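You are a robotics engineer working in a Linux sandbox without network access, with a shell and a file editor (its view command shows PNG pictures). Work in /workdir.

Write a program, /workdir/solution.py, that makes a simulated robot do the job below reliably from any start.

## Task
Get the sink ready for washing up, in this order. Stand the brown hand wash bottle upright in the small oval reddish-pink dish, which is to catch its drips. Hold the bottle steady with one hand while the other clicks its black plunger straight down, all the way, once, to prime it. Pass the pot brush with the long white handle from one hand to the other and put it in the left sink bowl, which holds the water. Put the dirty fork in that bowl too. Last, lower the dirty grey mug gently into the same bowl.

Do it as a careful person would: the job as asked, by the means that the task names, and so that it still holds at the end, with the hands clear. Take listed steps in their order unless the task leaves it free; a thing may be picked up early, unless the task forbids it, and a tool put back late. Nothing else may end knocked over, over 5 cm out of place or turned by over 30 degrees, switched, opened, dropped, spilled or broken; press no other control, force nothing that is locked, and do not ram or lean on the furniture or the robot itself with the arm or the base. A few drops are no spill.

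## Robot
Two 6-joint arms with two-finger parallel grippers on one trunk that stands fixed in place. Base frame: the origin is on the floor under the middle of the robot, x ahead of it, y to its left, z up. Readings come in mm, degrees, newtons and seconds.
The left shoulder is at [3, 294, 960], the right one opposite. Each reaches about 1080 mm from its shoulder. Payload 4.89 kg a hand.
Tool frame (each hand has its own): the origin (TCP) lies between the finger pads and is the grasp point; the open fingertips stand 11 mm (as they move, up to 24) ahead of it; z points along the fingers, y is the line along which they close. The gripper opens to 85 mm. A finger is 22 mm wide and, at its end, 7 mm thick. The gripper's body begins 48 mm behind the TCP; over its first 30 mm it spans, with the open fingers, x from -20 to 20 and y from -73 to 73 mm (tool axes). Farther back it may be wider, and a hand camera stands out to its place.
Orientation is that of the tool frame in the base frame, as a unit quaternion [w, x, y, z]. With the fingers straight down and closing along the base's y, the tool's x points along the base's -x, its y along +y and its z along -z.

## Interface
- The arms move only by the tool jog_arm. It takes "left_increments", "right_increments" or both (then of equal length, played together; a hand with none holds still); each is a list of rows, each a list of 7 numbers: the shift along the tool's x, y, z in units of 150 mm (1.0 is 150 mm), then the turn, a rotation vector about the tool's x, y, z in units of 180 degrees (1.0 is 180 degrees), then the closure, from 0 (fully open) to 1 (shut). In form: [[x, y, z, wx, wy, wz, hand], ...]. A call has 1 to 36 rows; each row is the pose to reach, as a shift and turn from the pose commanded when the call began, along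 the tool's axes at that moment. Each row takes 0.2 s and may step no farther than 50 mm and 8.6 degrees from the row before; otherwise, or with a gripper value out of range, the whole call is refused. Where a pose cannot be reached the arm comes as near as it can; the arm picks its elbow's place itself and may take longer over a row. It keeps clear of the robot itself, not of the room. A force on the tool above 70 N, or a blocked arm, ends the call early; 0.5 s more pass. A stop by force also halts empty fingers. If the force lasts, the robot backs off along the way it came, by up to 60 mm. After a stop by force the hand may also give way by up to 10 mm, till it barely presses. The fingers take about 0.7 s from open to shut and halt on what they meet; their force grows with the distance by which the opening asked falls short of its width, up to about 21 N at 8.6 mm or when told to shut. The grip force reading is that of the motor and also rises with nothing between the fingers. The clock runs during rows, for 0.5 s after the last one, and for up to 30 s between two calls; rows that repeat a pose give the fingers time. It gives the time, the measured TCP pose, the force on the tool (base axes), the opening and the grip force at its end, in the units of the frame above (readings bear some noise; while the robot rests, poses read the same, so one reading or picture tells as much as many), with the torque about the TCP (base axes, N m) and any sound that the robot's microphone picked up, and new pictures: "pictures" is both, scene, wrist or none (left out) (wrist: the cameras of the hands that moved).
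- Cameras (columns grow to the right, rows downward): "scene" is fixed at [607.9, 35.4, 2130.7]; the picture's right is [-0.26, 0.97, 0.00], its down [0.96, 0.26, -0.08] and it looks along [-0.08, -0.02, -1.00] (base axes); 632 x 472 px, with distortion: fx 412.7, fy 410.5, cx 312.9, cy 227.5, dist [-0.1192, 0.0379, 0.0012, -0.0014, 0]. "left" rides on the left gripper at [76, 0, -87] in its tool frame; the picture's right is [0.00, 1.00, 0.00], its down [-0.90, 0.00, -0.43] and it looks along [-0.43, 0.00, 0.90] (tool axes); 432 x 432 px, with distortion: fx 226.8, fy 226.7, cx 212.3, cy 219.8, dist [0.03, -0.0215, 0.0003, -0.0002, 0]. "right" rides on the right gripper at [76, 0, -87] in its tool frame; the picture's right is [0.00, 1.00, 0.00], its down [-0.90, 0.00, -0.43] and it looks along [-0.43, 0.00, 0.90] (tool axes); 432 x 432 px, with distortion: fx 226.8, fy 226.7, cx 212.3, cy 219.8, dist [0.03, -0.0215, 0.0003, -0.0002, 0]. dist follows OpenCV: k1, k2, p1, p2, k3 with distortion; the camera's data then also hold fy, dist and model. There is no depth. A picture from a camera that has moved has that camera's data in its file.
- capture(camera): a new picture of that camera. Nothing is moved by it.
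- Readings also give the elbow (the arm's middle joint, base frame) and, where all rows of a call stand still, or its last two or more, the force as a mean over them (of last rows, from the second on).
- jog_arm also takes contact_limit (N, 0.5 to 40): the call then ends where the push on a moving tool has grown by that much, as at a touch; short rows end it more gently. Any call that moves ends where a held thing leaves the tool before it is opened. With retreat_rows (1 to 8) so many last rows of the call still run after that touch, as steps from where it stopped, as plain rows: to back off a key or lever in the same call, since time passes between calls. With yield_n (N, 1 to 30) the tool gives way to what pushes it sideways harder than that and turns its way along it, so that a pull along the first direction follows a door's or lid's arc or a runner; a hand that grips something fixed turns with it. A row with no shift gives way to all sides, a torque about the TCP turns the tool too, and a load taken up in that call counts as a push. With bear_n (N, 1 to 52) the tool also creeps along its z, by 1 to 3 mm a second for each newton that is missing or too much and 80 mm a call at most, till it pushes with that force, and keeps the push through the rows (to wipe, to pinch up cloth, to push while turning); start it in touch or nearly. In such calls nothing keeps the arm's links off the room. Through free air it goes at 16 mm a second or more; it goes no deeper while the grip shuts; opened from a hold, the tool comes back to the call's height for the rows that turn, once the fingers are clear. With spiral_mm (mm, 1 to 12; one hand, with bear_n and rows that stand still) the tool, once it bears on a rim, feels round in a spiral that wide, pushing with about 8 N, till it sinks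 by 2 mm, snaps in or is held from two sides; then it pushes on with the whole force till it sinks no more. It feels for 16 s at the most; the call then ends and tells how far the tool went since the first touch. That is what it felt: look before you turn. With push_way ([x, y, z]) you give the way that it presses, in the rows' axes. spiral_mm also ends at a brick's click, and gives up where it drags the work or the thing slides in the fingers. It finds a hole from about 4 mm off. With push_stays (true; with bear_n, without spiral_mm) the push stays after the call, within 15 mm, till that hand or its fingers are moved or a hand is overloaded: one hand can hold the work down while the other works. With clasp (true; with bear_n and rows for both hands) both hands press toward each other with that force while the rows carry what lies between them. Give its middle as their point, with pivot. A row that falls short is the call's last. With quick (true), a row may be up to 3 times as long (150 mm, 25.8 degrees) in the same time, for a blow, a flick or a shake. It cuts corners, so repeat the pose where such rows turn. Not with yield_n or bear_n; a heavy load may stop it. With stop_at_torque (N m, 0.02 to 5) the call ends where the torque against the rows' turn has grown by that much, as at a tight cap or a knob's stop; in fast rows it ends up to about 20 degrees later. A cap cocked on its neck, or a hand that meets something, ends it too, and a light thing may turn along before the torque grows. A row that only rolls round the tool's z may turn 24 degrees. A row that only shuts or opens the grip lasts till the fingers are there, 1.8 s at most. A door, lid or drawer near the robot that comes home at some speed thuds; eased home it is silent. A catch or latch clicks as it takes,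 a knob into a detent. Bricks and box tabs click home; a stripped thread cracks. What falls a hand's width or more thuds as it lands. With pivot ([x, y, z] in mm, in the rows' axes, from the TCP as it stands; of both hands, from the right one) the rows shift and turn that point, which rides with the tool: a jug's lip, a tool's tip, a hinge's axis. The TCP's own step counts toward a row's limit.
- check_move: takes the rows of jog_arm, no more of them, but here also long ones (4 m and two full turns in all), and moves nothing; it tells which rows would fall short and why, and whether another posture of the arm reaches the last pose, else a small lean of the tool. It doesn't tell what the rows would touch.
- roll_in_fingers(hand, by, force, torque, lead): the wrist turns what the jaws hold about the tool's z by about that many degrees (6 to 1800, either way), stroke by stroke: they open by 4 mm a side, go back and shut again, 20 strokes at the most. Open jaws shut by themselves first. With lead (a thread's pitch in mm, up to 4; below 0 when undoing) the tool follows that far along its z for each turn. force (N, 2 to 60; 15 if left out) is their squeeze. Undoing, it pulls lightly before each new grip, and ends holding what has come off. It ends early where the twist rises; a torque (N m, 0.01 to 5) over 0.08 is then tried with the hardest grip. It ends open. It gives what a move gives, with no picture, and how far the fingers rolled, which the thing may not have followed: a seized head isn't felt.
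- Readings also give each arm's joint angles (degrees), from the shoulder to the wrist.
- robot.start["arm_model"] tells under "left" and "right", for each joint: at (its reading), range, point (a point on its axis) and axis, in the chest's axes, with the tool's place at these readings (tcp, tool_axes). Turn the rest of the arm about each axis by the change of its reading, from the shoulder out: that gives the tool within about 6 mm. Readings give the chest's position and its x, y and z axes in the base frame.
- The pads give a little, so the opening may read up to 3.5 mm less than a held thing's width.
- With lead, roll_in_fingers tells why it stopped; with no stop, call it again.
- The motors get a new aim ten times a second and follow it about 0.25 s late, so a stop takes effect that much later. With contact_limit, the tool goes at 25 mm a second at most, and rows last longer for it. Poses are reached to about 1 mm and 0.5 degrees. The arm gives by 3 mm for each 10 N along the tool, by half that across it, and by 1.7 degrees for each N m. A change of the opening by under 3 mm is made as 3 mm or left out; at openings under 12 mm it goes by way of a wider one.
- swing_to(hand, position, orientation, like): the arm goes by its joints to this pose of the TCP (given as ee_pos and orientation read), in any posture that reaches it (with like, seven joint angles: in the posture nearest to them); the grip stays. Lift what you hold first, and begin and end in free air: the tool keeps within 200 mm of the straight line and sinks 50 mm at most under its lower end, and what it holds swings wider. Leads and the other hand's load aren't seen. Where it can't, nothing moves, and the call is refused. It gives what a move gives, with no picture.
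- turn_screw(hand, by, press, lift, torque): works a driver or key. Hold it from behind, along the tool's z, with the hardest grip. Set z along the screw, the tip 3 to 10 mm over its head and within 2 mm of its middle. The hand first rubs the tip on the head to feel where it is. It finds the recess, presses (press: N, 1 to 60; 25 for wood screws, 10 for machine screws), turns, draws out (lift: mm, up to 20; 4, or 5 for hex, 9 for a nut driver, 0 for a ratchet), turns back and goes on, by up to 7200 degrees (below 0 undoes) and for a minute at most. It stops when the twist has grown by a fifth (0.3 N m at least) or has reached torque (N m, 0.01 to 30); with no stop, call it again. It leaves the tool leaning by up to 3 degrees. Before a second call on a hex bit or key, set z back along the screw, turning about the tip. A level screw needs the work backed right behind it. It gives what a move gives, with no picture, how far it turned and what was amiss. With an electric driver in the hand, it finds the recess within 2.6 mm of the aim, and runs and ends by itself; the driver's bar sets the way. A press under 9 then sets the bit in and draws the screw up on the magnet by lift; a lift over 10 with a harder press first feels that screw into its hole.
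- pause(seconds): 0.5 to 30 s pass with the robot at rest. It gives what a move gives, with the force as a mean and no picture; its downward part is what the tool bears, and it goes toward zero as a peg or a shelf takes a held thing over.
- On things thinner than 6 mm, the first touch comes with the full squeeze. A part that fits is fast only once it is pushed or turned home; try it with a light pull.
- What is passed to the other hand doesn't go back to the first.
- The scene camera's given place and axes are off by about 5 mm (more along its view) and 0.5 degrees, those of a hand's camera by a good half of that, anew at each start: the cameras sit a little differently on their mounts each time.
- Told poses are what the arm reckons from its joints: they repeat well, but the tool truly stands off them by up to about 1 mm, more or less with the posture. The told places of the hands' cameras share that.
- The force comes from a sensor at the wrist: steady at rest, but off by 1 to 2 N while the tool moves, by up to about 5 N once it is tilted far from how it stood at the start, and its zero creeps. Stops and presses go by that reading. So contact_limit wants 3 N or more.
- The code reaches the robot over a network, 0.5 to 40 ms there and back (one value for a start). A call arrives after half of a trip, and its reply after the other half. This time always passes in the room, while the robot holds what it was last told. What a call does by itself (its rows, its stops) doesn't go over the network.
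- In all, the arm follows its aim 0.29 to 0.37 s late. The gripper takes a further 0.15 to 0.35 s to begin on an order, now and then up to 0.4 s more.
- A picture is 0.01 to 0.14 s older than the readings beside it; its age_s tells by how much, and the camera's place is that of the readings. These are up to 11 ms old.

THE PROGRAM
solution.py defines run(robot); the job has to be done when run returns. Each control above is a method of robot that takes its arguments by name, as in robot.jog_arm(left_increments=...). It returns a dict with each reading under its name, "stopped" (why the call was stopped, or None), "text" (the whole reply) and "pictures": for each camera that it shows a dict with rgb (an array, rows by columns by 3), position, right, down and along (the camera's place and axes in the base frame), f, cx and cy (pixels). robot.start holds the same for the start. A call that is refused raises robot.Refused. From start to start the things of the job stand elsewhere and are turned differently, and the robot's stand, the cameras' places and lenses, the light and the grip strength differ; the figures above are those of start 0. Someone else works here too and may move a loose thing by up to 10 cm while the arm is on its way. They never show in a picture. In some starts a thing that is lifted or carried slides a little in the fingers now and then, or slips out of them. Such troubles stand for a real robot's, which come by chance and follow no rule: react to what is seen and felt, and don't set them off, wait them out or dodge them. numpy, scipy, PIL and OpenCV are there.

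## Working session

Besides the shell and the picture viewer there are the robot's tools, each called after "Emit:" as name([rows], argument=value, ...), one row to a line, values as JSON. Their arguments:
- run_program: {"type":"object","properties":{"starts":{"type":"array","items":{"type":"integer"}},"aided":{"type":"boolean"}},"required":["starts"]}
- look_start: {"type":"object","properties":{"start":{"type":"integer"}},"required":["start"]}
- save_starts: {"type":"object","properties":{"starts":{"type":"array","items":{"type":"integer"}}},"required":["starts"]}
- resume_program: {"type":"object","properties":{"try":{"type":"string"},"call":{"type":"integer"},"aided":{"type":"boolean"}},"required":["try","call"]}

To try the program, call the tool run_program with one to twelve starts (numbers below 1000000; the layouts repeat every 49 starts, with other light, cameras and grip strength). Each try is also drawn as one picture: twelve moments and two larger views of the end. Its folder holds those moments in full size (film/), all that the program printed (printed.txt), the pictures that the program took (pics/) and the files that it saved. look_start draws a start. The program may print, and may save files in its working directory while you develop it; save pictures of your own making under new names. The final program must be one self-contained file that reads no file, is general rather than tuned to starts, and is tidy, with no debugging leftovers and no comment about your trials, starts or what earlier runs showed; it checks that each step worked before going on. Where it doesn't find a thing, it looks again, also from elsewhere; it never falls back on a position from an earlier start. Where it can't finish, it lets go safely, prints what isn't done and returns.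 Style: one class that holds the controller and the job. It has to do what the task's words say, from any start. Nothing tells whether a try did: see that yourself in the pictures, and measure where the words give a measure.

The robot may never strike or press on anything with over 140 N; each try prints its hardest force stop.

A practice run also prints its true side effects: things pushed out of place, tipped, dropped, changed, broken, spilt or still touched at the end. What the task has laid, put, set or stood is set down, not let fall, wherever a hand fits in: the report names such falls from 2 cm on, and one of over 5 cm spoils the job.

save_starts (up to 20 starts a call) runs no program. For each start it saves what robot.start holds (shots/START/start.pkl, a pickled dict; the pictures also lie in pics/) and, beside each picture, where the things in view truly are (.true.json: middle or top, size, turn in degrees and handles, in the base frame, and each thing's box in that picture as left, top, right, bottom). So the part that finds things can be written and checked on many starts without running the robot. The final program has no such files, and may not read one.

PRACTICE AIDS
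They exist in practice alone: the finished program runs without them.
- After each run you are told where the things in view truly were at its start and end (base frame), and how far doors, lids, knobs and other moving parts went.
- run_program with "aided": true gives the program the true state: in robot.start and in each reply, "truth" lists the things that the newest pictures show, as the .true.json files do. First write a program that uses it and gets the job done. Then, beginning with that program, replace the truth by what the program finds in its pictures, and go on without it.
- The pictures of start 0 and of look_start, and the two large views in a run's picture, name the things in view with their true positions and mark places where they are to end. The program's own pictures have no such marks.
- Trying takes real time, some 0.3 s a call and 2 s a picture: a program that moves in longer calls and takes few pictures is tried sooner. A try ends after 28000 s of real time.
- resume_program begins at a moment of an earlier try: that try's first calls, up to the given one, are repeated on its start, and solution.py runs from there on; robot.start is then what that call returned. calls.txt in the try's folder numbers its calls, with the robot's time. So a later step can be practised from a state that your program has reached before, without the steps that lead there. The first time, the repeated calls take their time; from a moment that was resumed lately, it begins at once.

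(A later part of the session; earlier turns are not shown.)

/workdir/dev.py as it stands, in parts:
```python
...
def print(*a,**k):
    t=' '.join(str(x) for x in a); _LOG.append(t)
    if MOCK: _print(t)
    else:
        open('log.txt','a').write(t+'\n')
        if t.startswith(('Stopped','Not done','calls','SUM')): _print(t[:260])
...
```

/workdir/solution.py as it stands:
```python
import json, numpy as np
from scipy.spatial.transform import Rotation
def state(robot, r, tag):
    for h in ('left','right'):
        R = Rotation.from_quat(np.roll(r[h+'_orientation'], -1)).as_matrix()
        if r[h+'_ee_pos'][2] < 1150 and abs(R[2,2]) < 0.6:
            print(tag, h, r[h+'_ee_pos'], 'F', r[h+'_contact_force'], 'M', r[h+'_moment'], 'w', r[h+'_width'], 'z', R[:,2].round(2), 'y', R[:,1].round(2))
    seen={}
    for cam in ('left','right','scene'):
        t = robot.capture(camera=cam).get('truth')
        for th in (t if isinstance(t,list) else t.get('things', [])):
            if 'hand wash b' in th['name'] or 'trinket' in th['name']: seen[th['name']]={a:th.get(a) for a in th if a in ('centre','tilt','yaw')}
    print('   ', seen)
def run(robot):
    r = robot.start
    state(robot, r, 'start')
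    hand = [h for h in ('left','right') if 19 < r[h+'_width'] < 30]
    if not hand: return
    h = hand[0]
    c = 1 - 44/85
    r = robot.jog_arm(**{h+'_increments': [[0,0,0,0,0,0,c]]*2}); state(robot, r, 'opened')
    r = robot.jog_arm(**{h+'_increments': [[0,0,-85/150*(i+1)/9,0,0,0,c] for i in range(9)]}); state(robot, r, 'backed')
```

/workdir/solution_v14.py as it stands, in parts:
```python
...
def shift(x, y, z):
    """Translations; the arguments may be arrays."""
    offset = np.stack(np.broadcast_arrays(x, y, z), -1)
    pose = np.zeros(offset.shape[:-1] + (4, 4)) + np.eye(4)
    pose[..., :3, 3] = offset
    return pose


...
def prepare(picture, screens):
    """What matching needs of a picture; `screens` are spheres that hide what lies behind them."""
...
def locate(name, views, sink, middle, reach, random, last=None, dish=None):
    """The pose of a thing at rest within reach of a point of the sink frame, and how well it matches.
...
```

Emit:
resume_program(try="087_start230", call=69, aided=true)

```text
start 230: the program ran to its end; ended at 162 s after 11 calls; force stops 0; side effects: none; picture: runs/089_start230/film.png
truly, at the start (base frame, mm): hand wash bottle middle [891.0, 137.0, 1007.0], turned 13.0 degrees; trinket dish middle [392.0, 266.0, 919.0], turned -33.0 degrees; black hand wash pump middle [892.0, 134.0, 1122.0], slid to -0.0 (shut 0.0, open 12.0); pot brush middle [639.0, -522.0, 770.0], turned 12.0 degrees; left sink bowl top [638.0, -45.0, 751.0], turned -90.0 degrees; dirty fork middle [362.0, -230.0, 921.0], turned -102.0 degrees; dirty mug middle [460.0, 695.0, 957.0], turned 99.0 degrees
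truly, at the end (base frame, mm): hand wash bottle middle [387.0, 273.0, 1007.0], turned 13.0 degrees; trinket dish middle [392.0, 266.0, 919.0], turned -33.0 degrees; black hand wash pump middle [387.0, 271.0, 1122.0], slid to -0.0 (shut 0.0, open 12.0); pot brush middle [639.0, -522.0, 770.0], turned 12.0 degrees; left sink bowl top [638.0, -45.0, 751.0], turned -90.0 degrees; dirty fork middle [362.0, -230.0, 921.0], turned -102.0 degrees; dirty mug middle [460.0, 695.0, 957.0], turned 99.0 degrees; cutlery holder middle [714.0, 255.0, 995.0], turned -90.0 degrees; dish rack middle [705.0, 376.0, 1012.0], turned -90.0 degrees; dish rack drip tray middle [705.0, 376.0, 918.0], turned -90.0 degrees
truly, parts that move: black hand wash pump slides from 0 (shut) to 12 (open) mm: -0 at the start, -0 to 12 on the way, -0 at the end; grey hand soap pump slides from 0 (shut) to 12 (open) mm: -0 at the start, -0 to -0 on the way, -0 at the end; pull-down spray head slides from 0 (shut) to 60 (open) mm: -0 at the start, -0 to -0 on the way, -0 at the end; tap spout turns from 0 (shut) to -75 (open) degrees: 0 at the start, 0 to 0 on the way, 0 at the end; utensil drawer slides from 0 (shut) to 400 (open) mm: 0 at the start, 0 to 0 on the way, 0 at the end
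start right [385.4, 265.2, 1083.9] F [0.3, 2.0, -0.1] M [-0.03, 0.1, 0.04] w 26.4 z [ 0.05  0.94 -0.34] y [-1.    0.05  0.  ]
    {'hand wash bottle': {'centre': [387.0, 273.0, 1008.0], 'yaw': 13.0, 'tilt': 0}, 'trinket dish': {'centre': [392.0, 266.0, 919.0], 'yaw': -33.0, 'tilt': 0}}
opened right [385.4, 265.2, 1083.9] F [0.2, 2.4, -0.4] M [-0.05, 0.06, 0.03] w 44.1 z [ 0.05  0.94 -0.34] y [-1.    0.05  0.  ]
    {'hand wash bottle': {'centre': [387.0, 273.0, 1007.0], 'yaw': 13.0, 'tilt': 0}, 'trinket dish': {'centre': [392.0, 266.0, 919.0], 'yaw': -33.0, 'tilt': 0}}
backed right [382.1, 185.8, 1113.2] F [0.5, 2.8, 0.1] M [-0.12, 0.09, 0.05] w 44.1 z [ 0.05  0.94 -0.34] y [-1.    0.05  0.  ]
    {'hand wash bottle': {'centre': [387.0, 273.0, 1007.0], 'yaw': 13.0, 'tilt': 0}, 'trinket dish': {'centre': [392.0, 266.0, 919.0], 'yaw': -33.0, 'tilt': 0}}
```

Emit:
resume_program(try="086_start216", call=66, aided=true)

```text
start 216: the program ran to its end; ended at 146 s after 11 calls; force stops 0; side effects: none; picture: runs/090_start216/film.png
truly, at the start (base frame, mm): hand wash bottle middle [845.0, 99.0, 1007.0], turned -156.0 degrees; trinket dish middle [347.0, 310.0, 919.0], turned -55.0 degrees; black hand wash pump middle [844.0, 101.0, 1122.0], slid to -0.0 (shut 0.0, open 12.0); pot brush middle [589.0, -572.0, 770.0], turned 12.0 degrees; left sink bowl top [588.0, -95.0, 751.0], turned -90.0 degrees; dirty fork middle [307.0, -414.0, 921.0], turned -75.0 degrees; dirty mug middle [327.0, 493.0, 957.0], turned -150.0 degrees; cutlery holder middle [664.0, 205.0, 995.0], turned -90.0 degrees; tap spout middle [746.0, -348.0, 1314.0], turned to 0.0 degrees (shut 0.0, open -75.0)
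truly, at the end (base frame, mm): hand wash bottle middle [354.0, 306.0, 1007.0], turned -90.0 degrees; trinket dish middle [347.0, 310.0, 919.0], turned -55.0 degrees; black hand wash pump middle [351.0, 306.0, 1122.0], slid to -0.0 (shut 0.0, open 12.0); pot brush middle [589.0, -572.0, 770.0], turned 12.0 degrees; left sink bowl top [588.0, -95.0, 751.0], turned -90.0 degrees; dirty fork middle [307.0, -414.0, 921.0], turned -75.0 degrees; dirty mug middle [327.0, 493.0, 957.0], turned -150.0 degrees; cutlery holder middle [664.0, 205.0, 995.0], turned -90.0 degrees; dish rack middle [655.0, 326.0, 1012.0], turned -90.0 degrees; dish rack drip tray middle [655.0, 326.0, 918.0], turned -90.0 degrees; baking pan middle [772.0, 295.0, 1120.0], turned -90.0 degrees; utensil drawer middle [457.0, 426.0, 748.0], slid to 0.0 (shut 0.0, open 400.0)
truly, parts that move: black hand wash pump slides from 0 (shut) to 12 (open) mm: -0 at the start, -0 to 12 on the way, -0 at the end; tap spout turns from 0 (shut) to -75 (open) degrees: 0 at the start, 0 to 0 on the way, 0 at the end; pull-down spray head slides from 0 (shut) to 60 (open) mm: -0 at the start, -0 to -0 on the way, -0 at the end; utensil drawer slides from 0 (shut) to 400 (open) mm: 0 at the start, 0 to 0 on the way, 0 at the end; grey hand soap pump slides from 0 (shut) to 12 (open) mm: -0 at the start, -0 to -0 on the way, -0 at the end
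start right [352.4, 296.9, 1082.5] F [-0.9, 2.6, -0.5] M [-0.12, -0.09, -0.11] w 25.9 z [ 0.08  0.94 -0.34] y [-1.    0.08 -0.  ]
    {'hand wash bottle': {'centre': [354.0, 306.0, 1008.0], 'yaw': -90.0, 'tilt': 0}, 'trinket dish': {'centre': [347.0, 310.0, 919.0], 'yaw': -55.0, 'tilt': 0}}
opened right [352.4, 296.9, 1082.5] F [-0.8, 2.5, -0.7] M [-0.11, -0.11, -0.12] w 44.5 z [ 0.08  0.94 -0.34] y [-1.    0.08 -0.  ]
    {'hand wash bottle': {'centre': [354.0, 306.0, 1007.0], 'yaw': -90.0, 'tilt': 0}, 'trinket dish': {'centre': [347.0, 310.0, 919.0], 'yaw': -55.0, 'tilt': 0}}
backed right [345.5, 218.3, 1112.0] F [-0.4, 3.2, -1.0] M [-0.1, -0.08, -0.1] w 44.5 z [ 0.08  0.94 -0.34] y [-1.    0.08 -0.  ]
    {'hand wash bottle': {'centre': [354.0, 306.0, 1007.0], 'yaw': -90.0, 'tilt': 0}, 'trinket dish': {'centre': [347.0, 310.0, 919.0], 'yaw': -55.0, 'tilt': 0}}
```

Emit:
resume_program(try="087_start224", call=44, aided=true)

```text
start 224: the program ran to its end; ended at 111 s after 11 calls; force stops 0; side effects: none; picture: runs/091_start224/film.png
truly, at the start (base frame, mm): hand wash bottle middle [917.0, 118.0, 1007.0], turned 167.0 degrees; trinket dish middle [389.0, 498.0, 919.0], turned 156.0 degrees; black hand wash pump middle [918.0, 120.0, 1122.0], slid to -0.0 (shut 0.0, open 12.0); pot brush middle [639.0, -522.0, 770.0], turned 12.0 degrees; left sink bowl top [638.0, -45.0, 751.0], turned -90.0 degrees; dirty fork middle [339.0, -464.0, 921.0], turned -101.0 degrees; dirty mug middle [361.0, 689.0, 957.0], turned 145.0 degrees
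truly, at the end (base frame, mm): hand wash bottle middle [380.0, 504.0, 1007.0], turned -134.0 degrees; trinket dish middle [389.0, 498.0, 919.0], turned 156.0 degrees; black hand wash pump middle [378.0, 506.0, 1122.0], slid to -0.0 (shut 0.0, open 12.0); pot brush middle [639.0, -522.0, 770.0], turned 12.0 degrees; left sink bowl top [638.0, -45.0, 751.0], turned -90.0 degrees; dirty fork middle [339.0, -464.0, 921.0], turned -101.0 degrees; dirty mug middle [407.0, 619.0, 957.0], turned 151.0 degrees; dish rack middle [705.0, 376.0, 1012.0], turned -90.0 degrees; utensil drawer middle [507.0, 477.0, 748.0], slid to 0.0 (shut 0.0, open 400.0); dish rack drip tray middle [705.0, 376.0, 918.0], turned -90.0 degrees; cutlery holder middle [714.0, 255.0, 995.0], turned -90.0 degrees
truly, parts that move: black hand wash pump slides from 0 (shut) to 12 (open) mm: -0 at the start, -0 to -0 on the way, -0 at the end; utensil drawer slides from 0 (shut) to 400 (open) mm: 0 at the start, 0 to 0 on the way, 0 at the end; grey hand soap pump slides from 0 (shut) to 12 (open) mm: -0 at the start, -0 to -0 on the way, -0 at the end; pull-down spray head slides from 0 (shut) to 60 (open) mm: -0 at the start, -0 to -0 on the way, -0 at the end; tap spout turns from 0 (shut) to -75 (open) degrees: 0 at the start, 0 to 0 on the way, 0 at the end; tap lever turns from 0 (shut) to 40 (open) degrees: 0 at the start, 0 to 0 on the way, 0 at the end; tap heat collar turns from 0 (shut) to 60 (open) degrees: 0 at the start, 0 to 0 on the way, 0 at the end
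start left [234.5, 630.3, 1000.6] F [5.0, -0.2, -0.6] M [-0.07, 0.0, -0.46] w 85.1 z [ 0.76 -0.64 -0.11] y [-0.65 -0.76  0.  ]
start right [377.6, 497.9, 1087.2] F [-2.0, -2.1, 0.8] M [0.01, -0.21, -0.25] w 26.4 z [ 0.23  0.91 -0.36] y [-0.97  0.24 -0.  ]
    {'hand wash bottle': {'centre': [380.0, 505.0, 1008.0], 'yaw': -134.0, 'tilt': 1}, 'trinket dish': {'centre': [389.0, 498.0, 919.0], 'yaw': 156.0, 'tilt': 0}}
opened left [234.5, 630.3, 1000.6] F [5.0, 0.1, -0.4] M [-0.05, 0.02, -0.49] w 85.1 z [ 0.76 -0.64 -0.11] y [-0.65 -0.76  0.  ]
opened right [377.6, 497.8, 1087.2] F [-2.0, -1.5, 0.9] M [-0.03, -0.18, -0.25] w 44.5 z [ 0.23  0.91 -0.36] y [-0.97  0.24 -0.  ]
    {'hand wash bottle': {'centre': [380.0, 504.0, 1007.0], 'yaw': -134.0, 'tilt': 0}, 'trinket dish': {'centre': [389.0, 498.0, 919.0], 'yaw': 156.0, 'tilt': 0}}
backed left [234.5, 630.3, 1000.6] F [5.1, -0.2, -0.6] M [-0.06, 0.0, -0.48] w 85.1 z [ 0.76 -0.64 -0.11] y [-0.65 -0.76  0.  ]
backed right [358.8, 420.8, 1117.1] F [-2.9, -0.9, -0.2] M [0.09, -0.22, -0.39] w 44.5 z [ 0.23  0.91 -0.36] y [-0.97  0.24 -0.  ]
    {'hand wash bottle': {'centre': [380.0, 504.0, 1007.0], 'yaw': -134.0, 'tilt': 0}, 'trinket dish': {'centre': [389.0, 498.0, 919.0], 'yaw': 156.0, 'tilt': 0}}
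```

```bash
cd /workdir && ./build.sh && cmp solution.py solution_v14.py && echo restored; ls runs/087_start224/pics/*.png | sed -n 35,62p | xargs -n1 basename | tr '\n' ' '; grep -n "^def \|^class " src/2_vision.py
```

```text
1600 solution.py
restored
102_right.png 111_left.png 112_right.png 127_left.png 130_right.png 134_right.png 136_right.png 138_right.png 149_right.png 150_right.png 153_left.png 157_left.png 159_left.png 161_left.png 172_left.png 173_left.png 174_left.png 178_left.png 179_left.png 23:def pieces(count, **fields):
30:def edge(corners, spacing, **fields):
40:def hoop(x, y, z, half_x, half_y, spacing, corner=None, near_half=False, **fields):
51:def cone(start, end, radii, count, **fields):
59:def dish_outline():
63:def bottle_outline():
79:def mug_outline():
93:def fork_outline(heights):
111:def edgewise_fork_outline(side):
118:def brush_outline(bend):
130:def raised_brush_outline():
144:def sink_outline():
164:def prepare(picture, screens):
195:def trace(outline, poses, view):
222:def cues_at(outline, poses, view, blur):
242:def agreement(outlines, poses, views, blur, demand=1.0):
254:def climb(score, states, spread, blur, random, samples=80):
271:def search(score, states, spacing, blur, random):
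281:def surface_height(x, y):
288:def lying(name, states, dish=None):
301:def locate(name, views, sink, middle, reach, random, last=None, dish=None):
334:def locate_fallen(views, sink, random, around, last):
362:def locate_held(name, views, tool, in_tool, random):
382:def locate_sink(views, random, last=None):
398:def in_frame(points, view):
405:def mount_error(picture, tool, opening, random):
```

```bash
cd /workdir && ls runs/087_start224/pics/*.png | xargs -n1 basename | sort -n | tr '\n' ' '; echo; sed -n 1,78p src/2_vision.py; sed -n 160,335p src/2_vision.py
```

```text
000_left.png 000_right.png 000_scene.png 001_left.png 002_right.png 003_scene.png 007_left.png 010_left.png 012_left.png 016_right.png 020_left.png 023_left.png 031_right.png 033_right.png 036_right.png 045_left.png 046_right.png 047_left.png 049_left.png 050_right.png 051_left.png 055_left.png 056_right.png 057_left.png 065_left.png 066_left.png 067_left.png 068_left.png 073_right.png 075_right.png 077_right.png 093_right.png 097_right.png 099_right.png 102_right.png 111_left.png 112_right.png 127_left.png 130_right.png 134_right.png 136_right.png 138_right.png 149_right.png 150_right.png 153_left.png 157_left.png 159_left.png 161_left.png 172_left.png 173_left.png 174_left.png 178_left.png 179_left.png 


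# ------------------------------------------------------------------ vision
# A thing is known by its outline, a table of short pieces. A piece is a bit of an edge, or one flank
# of a cone, whose place then depends on the view. Its cues weigh what the picture shows there: an edge
# of the same direction, and how much lighter, redder and yellower the inside is than the outside. A fifth
# number is what these must earn to speak for the pose. A sum above zero says that the thing is there.

PIECE = np.dtype([("centre", "f4", 3), ("axis", "f4", 3), ("facing", "f4", 3), ("cues", "f4", 5), ("corner", "f4", 2),
                  ("radius", "f4"), ("taper", "f4"), ("side", "f4"), ("probe", "f4"), ("steepest", "f4")])
BLURS = 0.8 * 2.0 ** np.arange(5)  # px
WET_DEMAND = 0.75  # in the water, things look pale and drown in glare
HELD_DEMAND = 0.5  # a thing in the fingers is known to be there
# How readily it shifts along the tool's x, y and z and turns about its y, z and x.
PLAY = {"bottle": (20, 3, 15, 20, 8, 30), "brush": (15, 1, 2.5, 15, 0.6, 1)}
OPEN_WATER = (60, 85)  # nearer than this to the bowl's walls, the water line may pass for a handle
TILT_DOUBT = (15, 25, 75, 85, 92, 102), (12, 3, 3, 0, 0, 10)  # a fallen bottle mostly lies level
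# The search's step and twist, the turn after which a thing looks the same, and how far its height may seem off.
SEARCH_STEPS = {"bottle": (8, 30, 360, 6.0), "dish": (8, 30, 180, 1.0), "brush": (7, 8, 360, 1.0),
                "fork": (6, 6, 360, 1.0), "mug": (7, 20, 360, 1.0)}


def pieces(count, **fields):
    table = np.zeros(count, PIECE)
    for field, value in {"side": 1, "probe": 3, "steepest": 1e6, **fields}.items():
        table[field] = value
    return table


def edge(corners, spacing, **fields):
    """Pieces along a line of corners that has the inside on its left, seen from above."""
    corners = np.array(corners, float)
    done = np.r_[0, np.cumsum(length(np.diff(corners, axis=0)))]
    marks = np.linspace(0, done[-1], 2 * max(round(done[-1] / spacing), 1) + 1)[1::2]
    behind, ahead = (np.stack([np.interp(marks + d, done, c) for c in corners.T], -1) for d in (-0.5, 0.5))
    return pieces(len(marks), centre=(behind + ahead) / 2, axis=(ahead - behind) / length(ahead - behind)[:, None],
                  **fields)


def hoop(x, y, z, half_x, half_y, spacing, corner=None, near_half=False, **fields):
    """Pieces round a level ellipse or, with a corner radius, a rounded rectangle."""
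    unit = ring(1, 1, 0, 72) @ turn("z", 2.5)[:3, :3].T
    size = np.array([half_x, half_y, 0.0])
    points = unit * size if corner is None else unit * corner + np.sign(unit) * (size - corner)
    table = edge(np.vstack([points, points[:1]]) + [x, y, z], spacing, **fields)
    if near_half:
        table["facing"] = np.cross(table["axis"], [0, 0, 1])
    return table


def cone(start, end, radii, count, **fields):
    """Pieces along both flanks of a cone."""
    share, side = grid((np.arange(count) + 0.5) / count, (1, -1))
    span = np.subtract(end, start)
    return pieces(2 * count, centre=start + share[:, None] * span, axis=span / length(span), side=side,
                  radius=np.interp(share, (0, 1), radii), taper=(radii[0] - radii[1]) / length(span), **fields)


def dish_outline():
    return hoop(0, 0, 18, 54, 40, 9, cues=(55, 0, 50, 0, 45), probe=5)


def bottle_outline():
    return np.concatenate([
        hoop(0, 0, 2, 23.5, 19.5, 12, corner=12, near_half=True, cues=(25, 0, 10, 10, 18)),
        cone((0, 0, 6), (0, 0, 131), (12, 12), 11, corner=(12.5, 8.5), cues=(25, 0, 18, 10, 25), probe=5),
        cone((0, 0, 131), (0, 0, 143), (14.5, 9.5), 2, corner=(10, 7), cues=(38, 0, 20, 10, 30), probe=4, steepest=1),
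        cone((0, 0, 143), (0, 0, 155), (16, 8), 2, corner=(2, 2), cues=(38, 0, 20, 10, 30), probe=4, steepest=0.7),
        hoop(0, 0, 155, 12.5, 12.5, 8, near_half=True, cues=(60, 0, 0, 0, 20)),
        cone((0, 0, 156), (0, 0, 187), (12.5, 12.5), 4, cues=(75, -16, 0, 0, 25)),
        hoop(0, 0, 187, 12.5, 12.5, 10, cues=(50, 0, 0, 0, 10)),
        cone((0, 0, 190), (0, 0, 205), (3, 3), 2, cues=(90, -20, 0, 0, 32), probe=2.5, steepest=0.75),
        hoop(0, 0, 208, 12, 12, 9, near_half=True, cues=(40, 0, 0, 0, 10)),
        cone((0, 0, 208), (0, 0, PUMP_TOP), (12, 12), 1, cues=(120, -25, 0, 0, 50)),
        hoop(0, 0, PUMP_TOP, 12, 12, 9, cues=(45, 0, 0, 0, 12)),
        cone((0, -14, 211.5), (0, -34, 210.5), (2.5, 2.5), 3, cues=(40, -10, 0, 0, 15), probe=2.5)])


            "brush": [brush_outline(bend) for bend in (-3, 0, 3)]}
HELD_OUTLINES = {"bottle": OUTLINES["bottle"], "brush": [raised_brush_outline()]}


def prepare(picture, screens):
    """What matching needs of a picture; `screens` are spheres that hide what lies behind them."""
    lens = np.array([[picture["f"], 0, picture["cx"]], [0, picture.get("fy", picture["f"]), picture["cy"]], [0, 0, 1]])
    distortion = np.array(picture.get("dist", [0.0] * 5))
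    rgb = cv2.undistort(np.ascontiguousarray(picture["rgb"], np.float32), lens, distortion)
    light = np.log(rgb + 12)
    colour = light @ np.array([[1.6, 12, 5], [1.6, -12, 5], [1.6, 0, -10]], np.float32)
    directions, colours = [], []
    for level, blur in enumerate(BLURS):
        smooth = cv2.GaussianBlur(light, (0, 0), 0.6 * 1.5 ** level) - cv2.GaussianBlur(light, (0, 0), 3 * 1.5 ** level)
        dx, dy = (cv2.Sobel(smooth, -1, *order, scale=1.5 ** level / 8) for order in ((1, 0), (0, 1)))
        tensor = np.stack([dx * dx - dy * dy, 2 * dx * dy, dx * dx + dy * dy], -2).mean(-1)
        tensor = cv2.GaussianBlur(tensor, (0, 0), 0.8 * blur)
        strongest = cv2.dilate(tensor[..., 2], np.ones((2 * round(2 * blur) + 1,) * 2, np.uint8))
        directions.append(tensor[..., :2] / np.sqrt((tensor[..., 2] + 1e-5) * (strongest + 1.5e-4))[..., None])
        colours.append(cv2.GaussianBlur(colour, (0, 0), 0.6 * blur))
    camera = shift(*picture["position"])
    camera[:3, :3] = Rotation.from_matrix(np.array([picture[a] for a in ("right", "down", "along")]).T).as_matrix()
    hidden = np.full(rgb.shape[:2], np.inf, np.float32)
    centres = apply(np.linalg.inv(camera), screens[:, :3])
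    shell = np.vstack([ring(np.cos(a), np.cos(a), np.sin(a), 10) for a in np.linspace(-1.2, 1.2, 5)])
    for i in np.argsort(-centres[:, 2]):
        points = (centres[i] + screens[i, 3] * shell) @ lens.T
        if points[:, 2].min() > 5:
            cv2.fillConvexPoly(hidden, cv2.convexHull((points[:, :2] / points[:, 2:]).astype(np.int32)), centres[i, 2])
    hidden[[0, -1]] = hidden[:, [0, -1]] = 0
    hidden = cv2.erode(hidden, np.ones((7, 7), np.uint8))
    return {"camera": camera, "lens": lens.astype(np.float32), "hidden": hidden,
            "directions": np.reshape(directions, (-1, 2)), "colours": np.reshape(colours, (-1, 3))}


def trace(outline, poses, view):
    """Pixel places, depths and outward directions of the pieces for each pose, and whether each faces the camera."""
    local = (np.linalg.inv(view["camera"]) @ poses).astype(np.float32)
    turns = np.moveaxis(local[:, :3, :3], 1, 0)
    centre = turns @ outline["centre"].T + local[:, :3, 3].T[..., None]
    axis = turns @ outline["axis"].T
    along = -np.sum(centre * axis, 0)
    toward = -centre - along * axis
    distance = np.sqrt(np.sum(toward ** 2, 0)) + 1e-3
    toward /= distance
    front = (outline["radius"] - outline["taper"] * along) / distance
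    across = axis[[1, 2, 0]] * toward[[2, 0, 1]] - axis[[2, 0, 1]] * toward[[1, 2, 0]]
    radial = front * toward + outline["side"] * np.sqrt(np.maximum(1 - front ** 2, 0)) * across
    point = centre + outline["radius"] * radial
    if outline["corner"].any():
        for i in (0, 1):
            way = turns[..., i, None]
            point += way * outline["corner"][:, i] * np.tanh(3 * np.sum(radial * way, 0))
    normal = radial[:2] + outline["taper"] * axis[:2]
    normal /= np.sqrt(np.sum(normal ** 2, 0)) + 1e-6
    shown = (np.abs(front) < 1) & (point[2] > 20) & (np.sum(centre * (turns @ outline["facing"].T), 0) <= 0)
    shown &= along < outline["steepest"] * distance
    depth = np.maximum(point[2], 20)
    pixel = point[:2] / depth * view["lens"].diagonal()[:2, None, None] + view["lens"][:2, 2, None, None]
    return pixel, depth, normal, shown


def cues_at(outline, poses, view, blur):
    """The cues, from -1 to 1, of each piece in a picture blurred by so many mm; zero where it is out of sight."""
    pixel, depth, normal, shown = trace(outline, poses, view)
    height, width = view["hidden"].shape
    scale = view["lens"][0, 0] / depth
    level = np.clip(np.log2(blur * scale / BLURS[0]) + 0.5, 0, len(BLURS) - 1).astype(np.int32) * (height * width)

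    def index(outward):
        column, row = (pixel + outward * normal + 0.5).astype(np.int32)
        return np.clip(row, 0, height - 1) * width + np.clip(column, 0, width - 1)

    middle, inner = index(0), index(-np.maximum(outline["probe"] * scale, 1))
    outer = index(np.maximum(np.maximum(outline["probe"], 2 * blur) * scale, 1))
    shown &= depth < np.minimum(view["hidden"].take(inner), view["hidden"].take(outer))
    direction = view["directions"].take(middle + level, 0)
    along = direction[..., 0] * (normal[0] ** 2 - normal[1] ** 2) + direction[..., 1] * 2 * normal[0] * normal[1]
    step = np.tanh(view["colours"].take(inner + level, 0) - view["colours"].take(outer + level, 0))
    return np.dstack([along, step, np.full_like(along, -min(1.3 / blur, 1) ** 0.75)]) * shown[..., None]


def agreement(outlines, poses, views, blur, demand=1.0):
    """For each pose, how much the pictures speak for the best of the outlines; `demand` scales what is asked."""
    def total(outline, part):
        cues = sum(cues_at(outline, poses[part], view, blur) for view in views)
        cues[..., 4] *= demand[part, None]
        return cues.reshape(len(part), -1) @ outline["cues"].ravel() / 100

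    demand = np.broadcast_to(demand, len(poses))
    parts = np.array_split(np.arange(len(poses)), len(poses) // 400 + 1)
    return np.concatenate([np.max([total(outline, part) for outline in outlines], 0) for part in parts])


def climb(score, states, spread, blur, random, samples=80):
    """The best state near any of the given ones and its score, by sampling ever closer in ever sharper pictures."""
    covariance = np.tile(np.diag(np.square(spread)), (len(states), 1, 1))
    for blur in np.geomspace(blur, 0.8, 12):
        root = np.swapaxes(np.linalg.cholesky(covariance), 1, 2)
        steps = random.normal(size=(len(states), samples, len(spread))) @ root
        values = score((states[:, None] + steps).reshape(-1, len(spread)), blur).reshape(len(states), samples)
        best = np.argsort(-values, 1)[:, :samples // 6]
        elite = np.take_along_axis(steps, best[..., None], 1)
        states = states + elite.mean(1)
        covariance = 0.35 * covariance + 0.65 * np.swapaxes(elite, 1, 2) @ elite / elite.shape[1]
        kept = np.argsort(-np.take_along_axis(values, best, 1).mean(1))[:max(len(states) * 3 // 4, 3)]
        states, covariance = states[kept], covariance[kept]
    values = score(states, blur)
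    return states[np.argmax(values)], values.max()


def search(score, states, spacing, blur, random):
    """The best state and its score, climbed to from the highest peaks of a grid of states."""
    values, peaks = score(states, blur), []
    states = states[np.argsort(-values)[:3000]]
    while len(states) and len(peaks) < 24:
        peaks.append(states[0])
        states = states[np.any(np.abs(states - states[0]) > 2.5 * np.array(spacing), 1)]
    return climb(score, np.array(peaks), 0.8 * np.array(spacing), blur, random)


def surface_height(x, y):
    """The height of the bare counter, sink deck or bowl floor; NaN where nothing can lie."""
    points = np.stack([x, y, np.full_like(x, DECK + 8)], -1)
    height = np.where(basin_inset(points) > 0, BOWL_FLOOR, top_height(x, y))
    return np.where((x > COUNTER_EDGE - 10) & (box_distance(points, FURNITURE) > 0), height, np.nan)


def lying(name, states, dish=None):
    """Poses in the sink frame of a thing at rest at (x, y, yaw); the bottle may stand in a dish at (x, y)."""
    x, y, yaw = states.T
    z = surface_height(x, y)
    if name == "brush":
        z = np.where(bowl_inset(states, "left") > 0, WATER, z + 14)
    if name == "bottle":
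        z = np.where(z > WATER, z, np.nan)  # in a bowl it counts as fallen
    if name == "bottle" and dish is not None:
        z = z + DISH_FLOOR * (length(states[:, :2] - dish[:2]) < 30)
    return shift(x, y, np.nan_to_num(z, nan=-1e5)) @ turn("z", yaw)


def locate(name, views, sink, middle, reach, random, last=None, dish=None):
    """The pose of a thing at rest within reach of a point of the sink frame, and how well it matches.

    The place and heading (x, y, yaw) at which it was last seen count a little in favour of a pose.
    """
    step, twist, period, give = SEARCH_STEPS[name]
    offsets = np.arange(-reach, reach + 1, step)
    x, y = grid(middle[0] + offsets, middle[1] + offsets)
    places = np.c_[x, y, 0 * x][np.hypot(x - middle[0], y - middle[1]) <= reach]
    centres = sink @ lying(name, places, dish) @ shift(*MIDDLE[name])
    places = places[np.any([in_frame(place_of(centres), view) for view in views], 0)]
    if not len(places):
        return None, 0.0

    def score(states, blur):
        poses = shift(0, 0, states[:, 3]) @ sink @ lying(name, states[:, :3], dish)
        demand = np.interp(bowl_inset(states, "left"), OPEN_WATER, (1.0, WET_DEMAND))
        value = agreement(OUTLINES[name], poses, views, blur, demand) - (states[:, 3] / give) ** 2
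        if last is not None:
            value += np.exp(-(length(states[:, :2] - last[:2]) / 15) ** 2)
            value += np.exp(-(wrap(states[:, 2] - last[2], period) / 15) ** 2)
        return value

    twists = np.arange(0, period, twist)[:, None] * [0, 0, 1]
    states = np.pad((places[:, None] + twists).reshape(-1, 3), ((0, 0), (0, 1)))
    found = [search(score, states, (step, step, twist, give / 2), 0.55 * step, random)]
    if last is not None:
        found += [climb(score, np.tile(np.r_[last, 0], (3, 1)), (size, size, size, give / 2), size / 2, random)
                  for size in (2.5, 6.0)]
    state, value = max(found, key=lambda pair: pair[1])
    return sink @ lying(name, state[None, :3], dish)[0], value


def locate_fallen(views, sink, random, around, last):
    """The pose of a bottle that lies, leans or floats, and how well it matches.
```

```bash
cd /workdir && cat > dishchk.py <<'EOF'
import sys,json,glob,re,numpy as np,cv2
import solution_v14 as S
def load(f):
    j=json.load(open(f[:-4]+'.json')); j=j.get('camera',j) if isinstance(j.get('camera'),dict) else j
    p={k:(np.array(v) if isinstance(v,list) else v) for k,v in j.items()}
    p['rgb']=cv2.imread(f)[...,::-1]; p.setdefault('f',p.get('fx')); return p
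run,bx,by,dx,dy,yaw=sys.argv[1],*map(float,sys.argv[2:7])
sink=S.shift(bx+12,by,0)
rng=np.random.default_rng(0); ims=[]
for f in sorted(glob.glob(f'runs/{run}/pics/*_*.png'))[:40]:
    if 'scene' in f: continue
    p=load(f); n=int(f.split('/')[-1][:3])
    if n<5 or n>72: continue
    v=S.prepare(p,np.array([[0,0,-1000,1.]]))
    last=np.array([dx-bx-12,dy-by,yaw])
    pose,m=S.locate('dish',[v],sink,last[:2],40,rng,last)
    if pose is None or m<2: continue
    d=np.array([dx,dy,919])-p['position']; 
    e=pose[:2,3]-[dx,dy]; u=d[:2]/np.hypot(*d[:2])
    print(f.split('/')[-1],'dist %.0f dip %.0f'%(np.linalg.norm(d),np.degrees(np.arcsin(-d[2]/np.linalg.norm(d)))),'err',e.round(1),'along %.1f across %.1f'%(e@u,np.cross(u,e)),'match %.1f'%m)
    if 44<n<58: ims.append(cv2.imread(f))
if ims: cv2.imwrite('v/dchk.png',np.hstack(ims[:4]))
EOF
python3 dishchk.py 087_start224 638 -45 389 498 156 2>&1 | grep -v Deprec; echo; python3 dishchk.py 087_start230 638 -45 392 266 -33 2>&1 | grep -v "Deprec\|print"; echo;  python3 dishchk.py 086_start216 588 -95 347 310 -55 2>&1 | grep -v "Deprec\|print"
```

```text
  print(f.split('/')[-1],'dist %.0f dip %.0f'%(np.linalg.norm(d),np.degrees(np.arcsin(-d[2]/np.linalg.norm(d)))),'err',e.round(1),'along %.1f across %.1f'%(e@u,np.cross(u,e)),'match %.1f'%m)
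007_left.png dist 361 dip 76 err [2.  5.1] along -5.3 across -1.4 match 17.4
010_left.png dist 357 dip 57 err [-3.8  2.5] along 2.5 across 3.8 match 15.9
020_left.png dist 300 dip 90 err [-2.8  2.2] along -3.5 across 0.7 match 15.6
045_left.png dist 328 dip 31 err [-7.1  2.4] along -6.9 across -2.8 match 15.0
047_left.png dist 328 dip 31 err [-7.4  2. ] along -6.9 across -3.3 match 14.8
049_left.png dist 328 dip 31 err [-8.7  3.5] along -8.9 across -3.0 match 13.2
051_left.png dist 328 dip 31 err [-8.6  3.2] along -8.7 across -3.1 match 13.1
055_left.png dist 328 dip 31 err [ 0.4 -3.1] along 2.4 across -2.1 match 8.9
057_left.png dist 328 dip 31 err [ 0.6 -3.4] along 2.7 across -2.2 match 9.0
065_left.png dist 390 dip 49 err [ 1.  -4.8] along 3.9 across -3.0 match 8.5
066_left.png dist 390 dip 49 err [ 0.7 -4.5] along 3.4 across -3.0 match 8.9
067_left.png dist 390 dip 49 err [ 1.  -4.7] along 3.8 across -3.0 match 8.8
068_left.png dist 390 dip 49 err [ 1.1 -4.8] along 3.9 across -3.0 match 8.3

007_left.png dist 463 dip 49 err [0.1 5.1] along -5.0 across -0.7 match 16.5
010_left.png dist 303 dip 83 err [-1.1  3. ] along -3.1 across -0.7 match 17.9
020_left.png dist 302 dip 90 err [-1.5  3. ] along -3.1 across 1.5 match 15.9
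042_left.png dist 330 dip 31 err [-3.   2.2] along -2.7 across -2.6 match 12.3
045_left.png dist 330 dip 31 err [-3.   2.3] along -2.8 across -2.5 match 12.6
047_left.png dist 330 dip 31 err [-4.2  5.5] along -6.1 across -3.2 match 7.9
049_left.png dist 330 dip 31 err [-3.2  2. ] along -2.5 across -2.8 match 8.2
053_left.png dist 330 dip 31 err [-3.4 -0.5] along -0.1 across -3.4 match 3.8
055_left.png dist 330 dip 31 err [-3.2 -0.4] along -0.2 across -3.2 match 3.8
067_left.png dist 385 dip 50 err [-0.2  4.5] along -4.4 across -0.8 match 8.9
068_left.png dist 385 dip 50 err [0.5 4.3] along -4.4 across -0.1 match 9.0
069_left.png dist 385 dip 50 err [0.  4.2] along -4.2 across -0.6 match 8.9
070_left.png dist 385 dip 50 err [0.1 4.2] along -4.1 across -0.5 match 8.9

007_left.png dist 408 dip 59 err [2.9 1.8] along -2.3 across 2.5 match 18.1
009_left.png dist 306 dip 79 err [5.7 0.1] along 0.7 across -5.7 match 13.8
020_left.png dist 301 dip 90 err [5.5 1. ] along -4.8 across 2.8 match 14.8
043_left.png dist 341 dip 44 err [ 2.2 -0.5] along 1.9 across -1.2 match 15.6
045_left.png dist 341 dip 44 err [ 1.9 -0.5] along 1.6 across -1.1 match 16.0
047_left.png dist 341 dip 44 err [1.6 0.2] along 1.6 across -0.4 match 10.9
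049_left.png dist 341 dip 44 err [ 1.9 -0.5] along 1.6 across -1.1 match 10.9
053_left.png dist 341 dip 44 err [6.1 1.8] along 6.4 across -0.4 match 9.2
055_left.png dist 341 dip 44 err [3.6 0.3] along 3.5 across -0.9 match 9.4
062_left.png dist 381 dip 50 err [4.4 7. ] along 7.6 across -3.2 match 10.2
063_left.png dist 381 dip 50 err [4.3 6.6] along 7.3 across -3.2 match 10.0
064_left.png dist 381 dip 50 err [4.1 2.1] along 2.8 across -3.7 match 10.2
065_left.png dist 381 dip 50 err [4.3 6.8] along 7.4 across -3.2 match 10.2
071_right.png dist 251 dip 37 err [2.  4.8] along 4.9 across -1.9 match 6.0
```

```bash
cd /workdir && cmp solution.py solution_v14.py && echo same
```

```text
same
```

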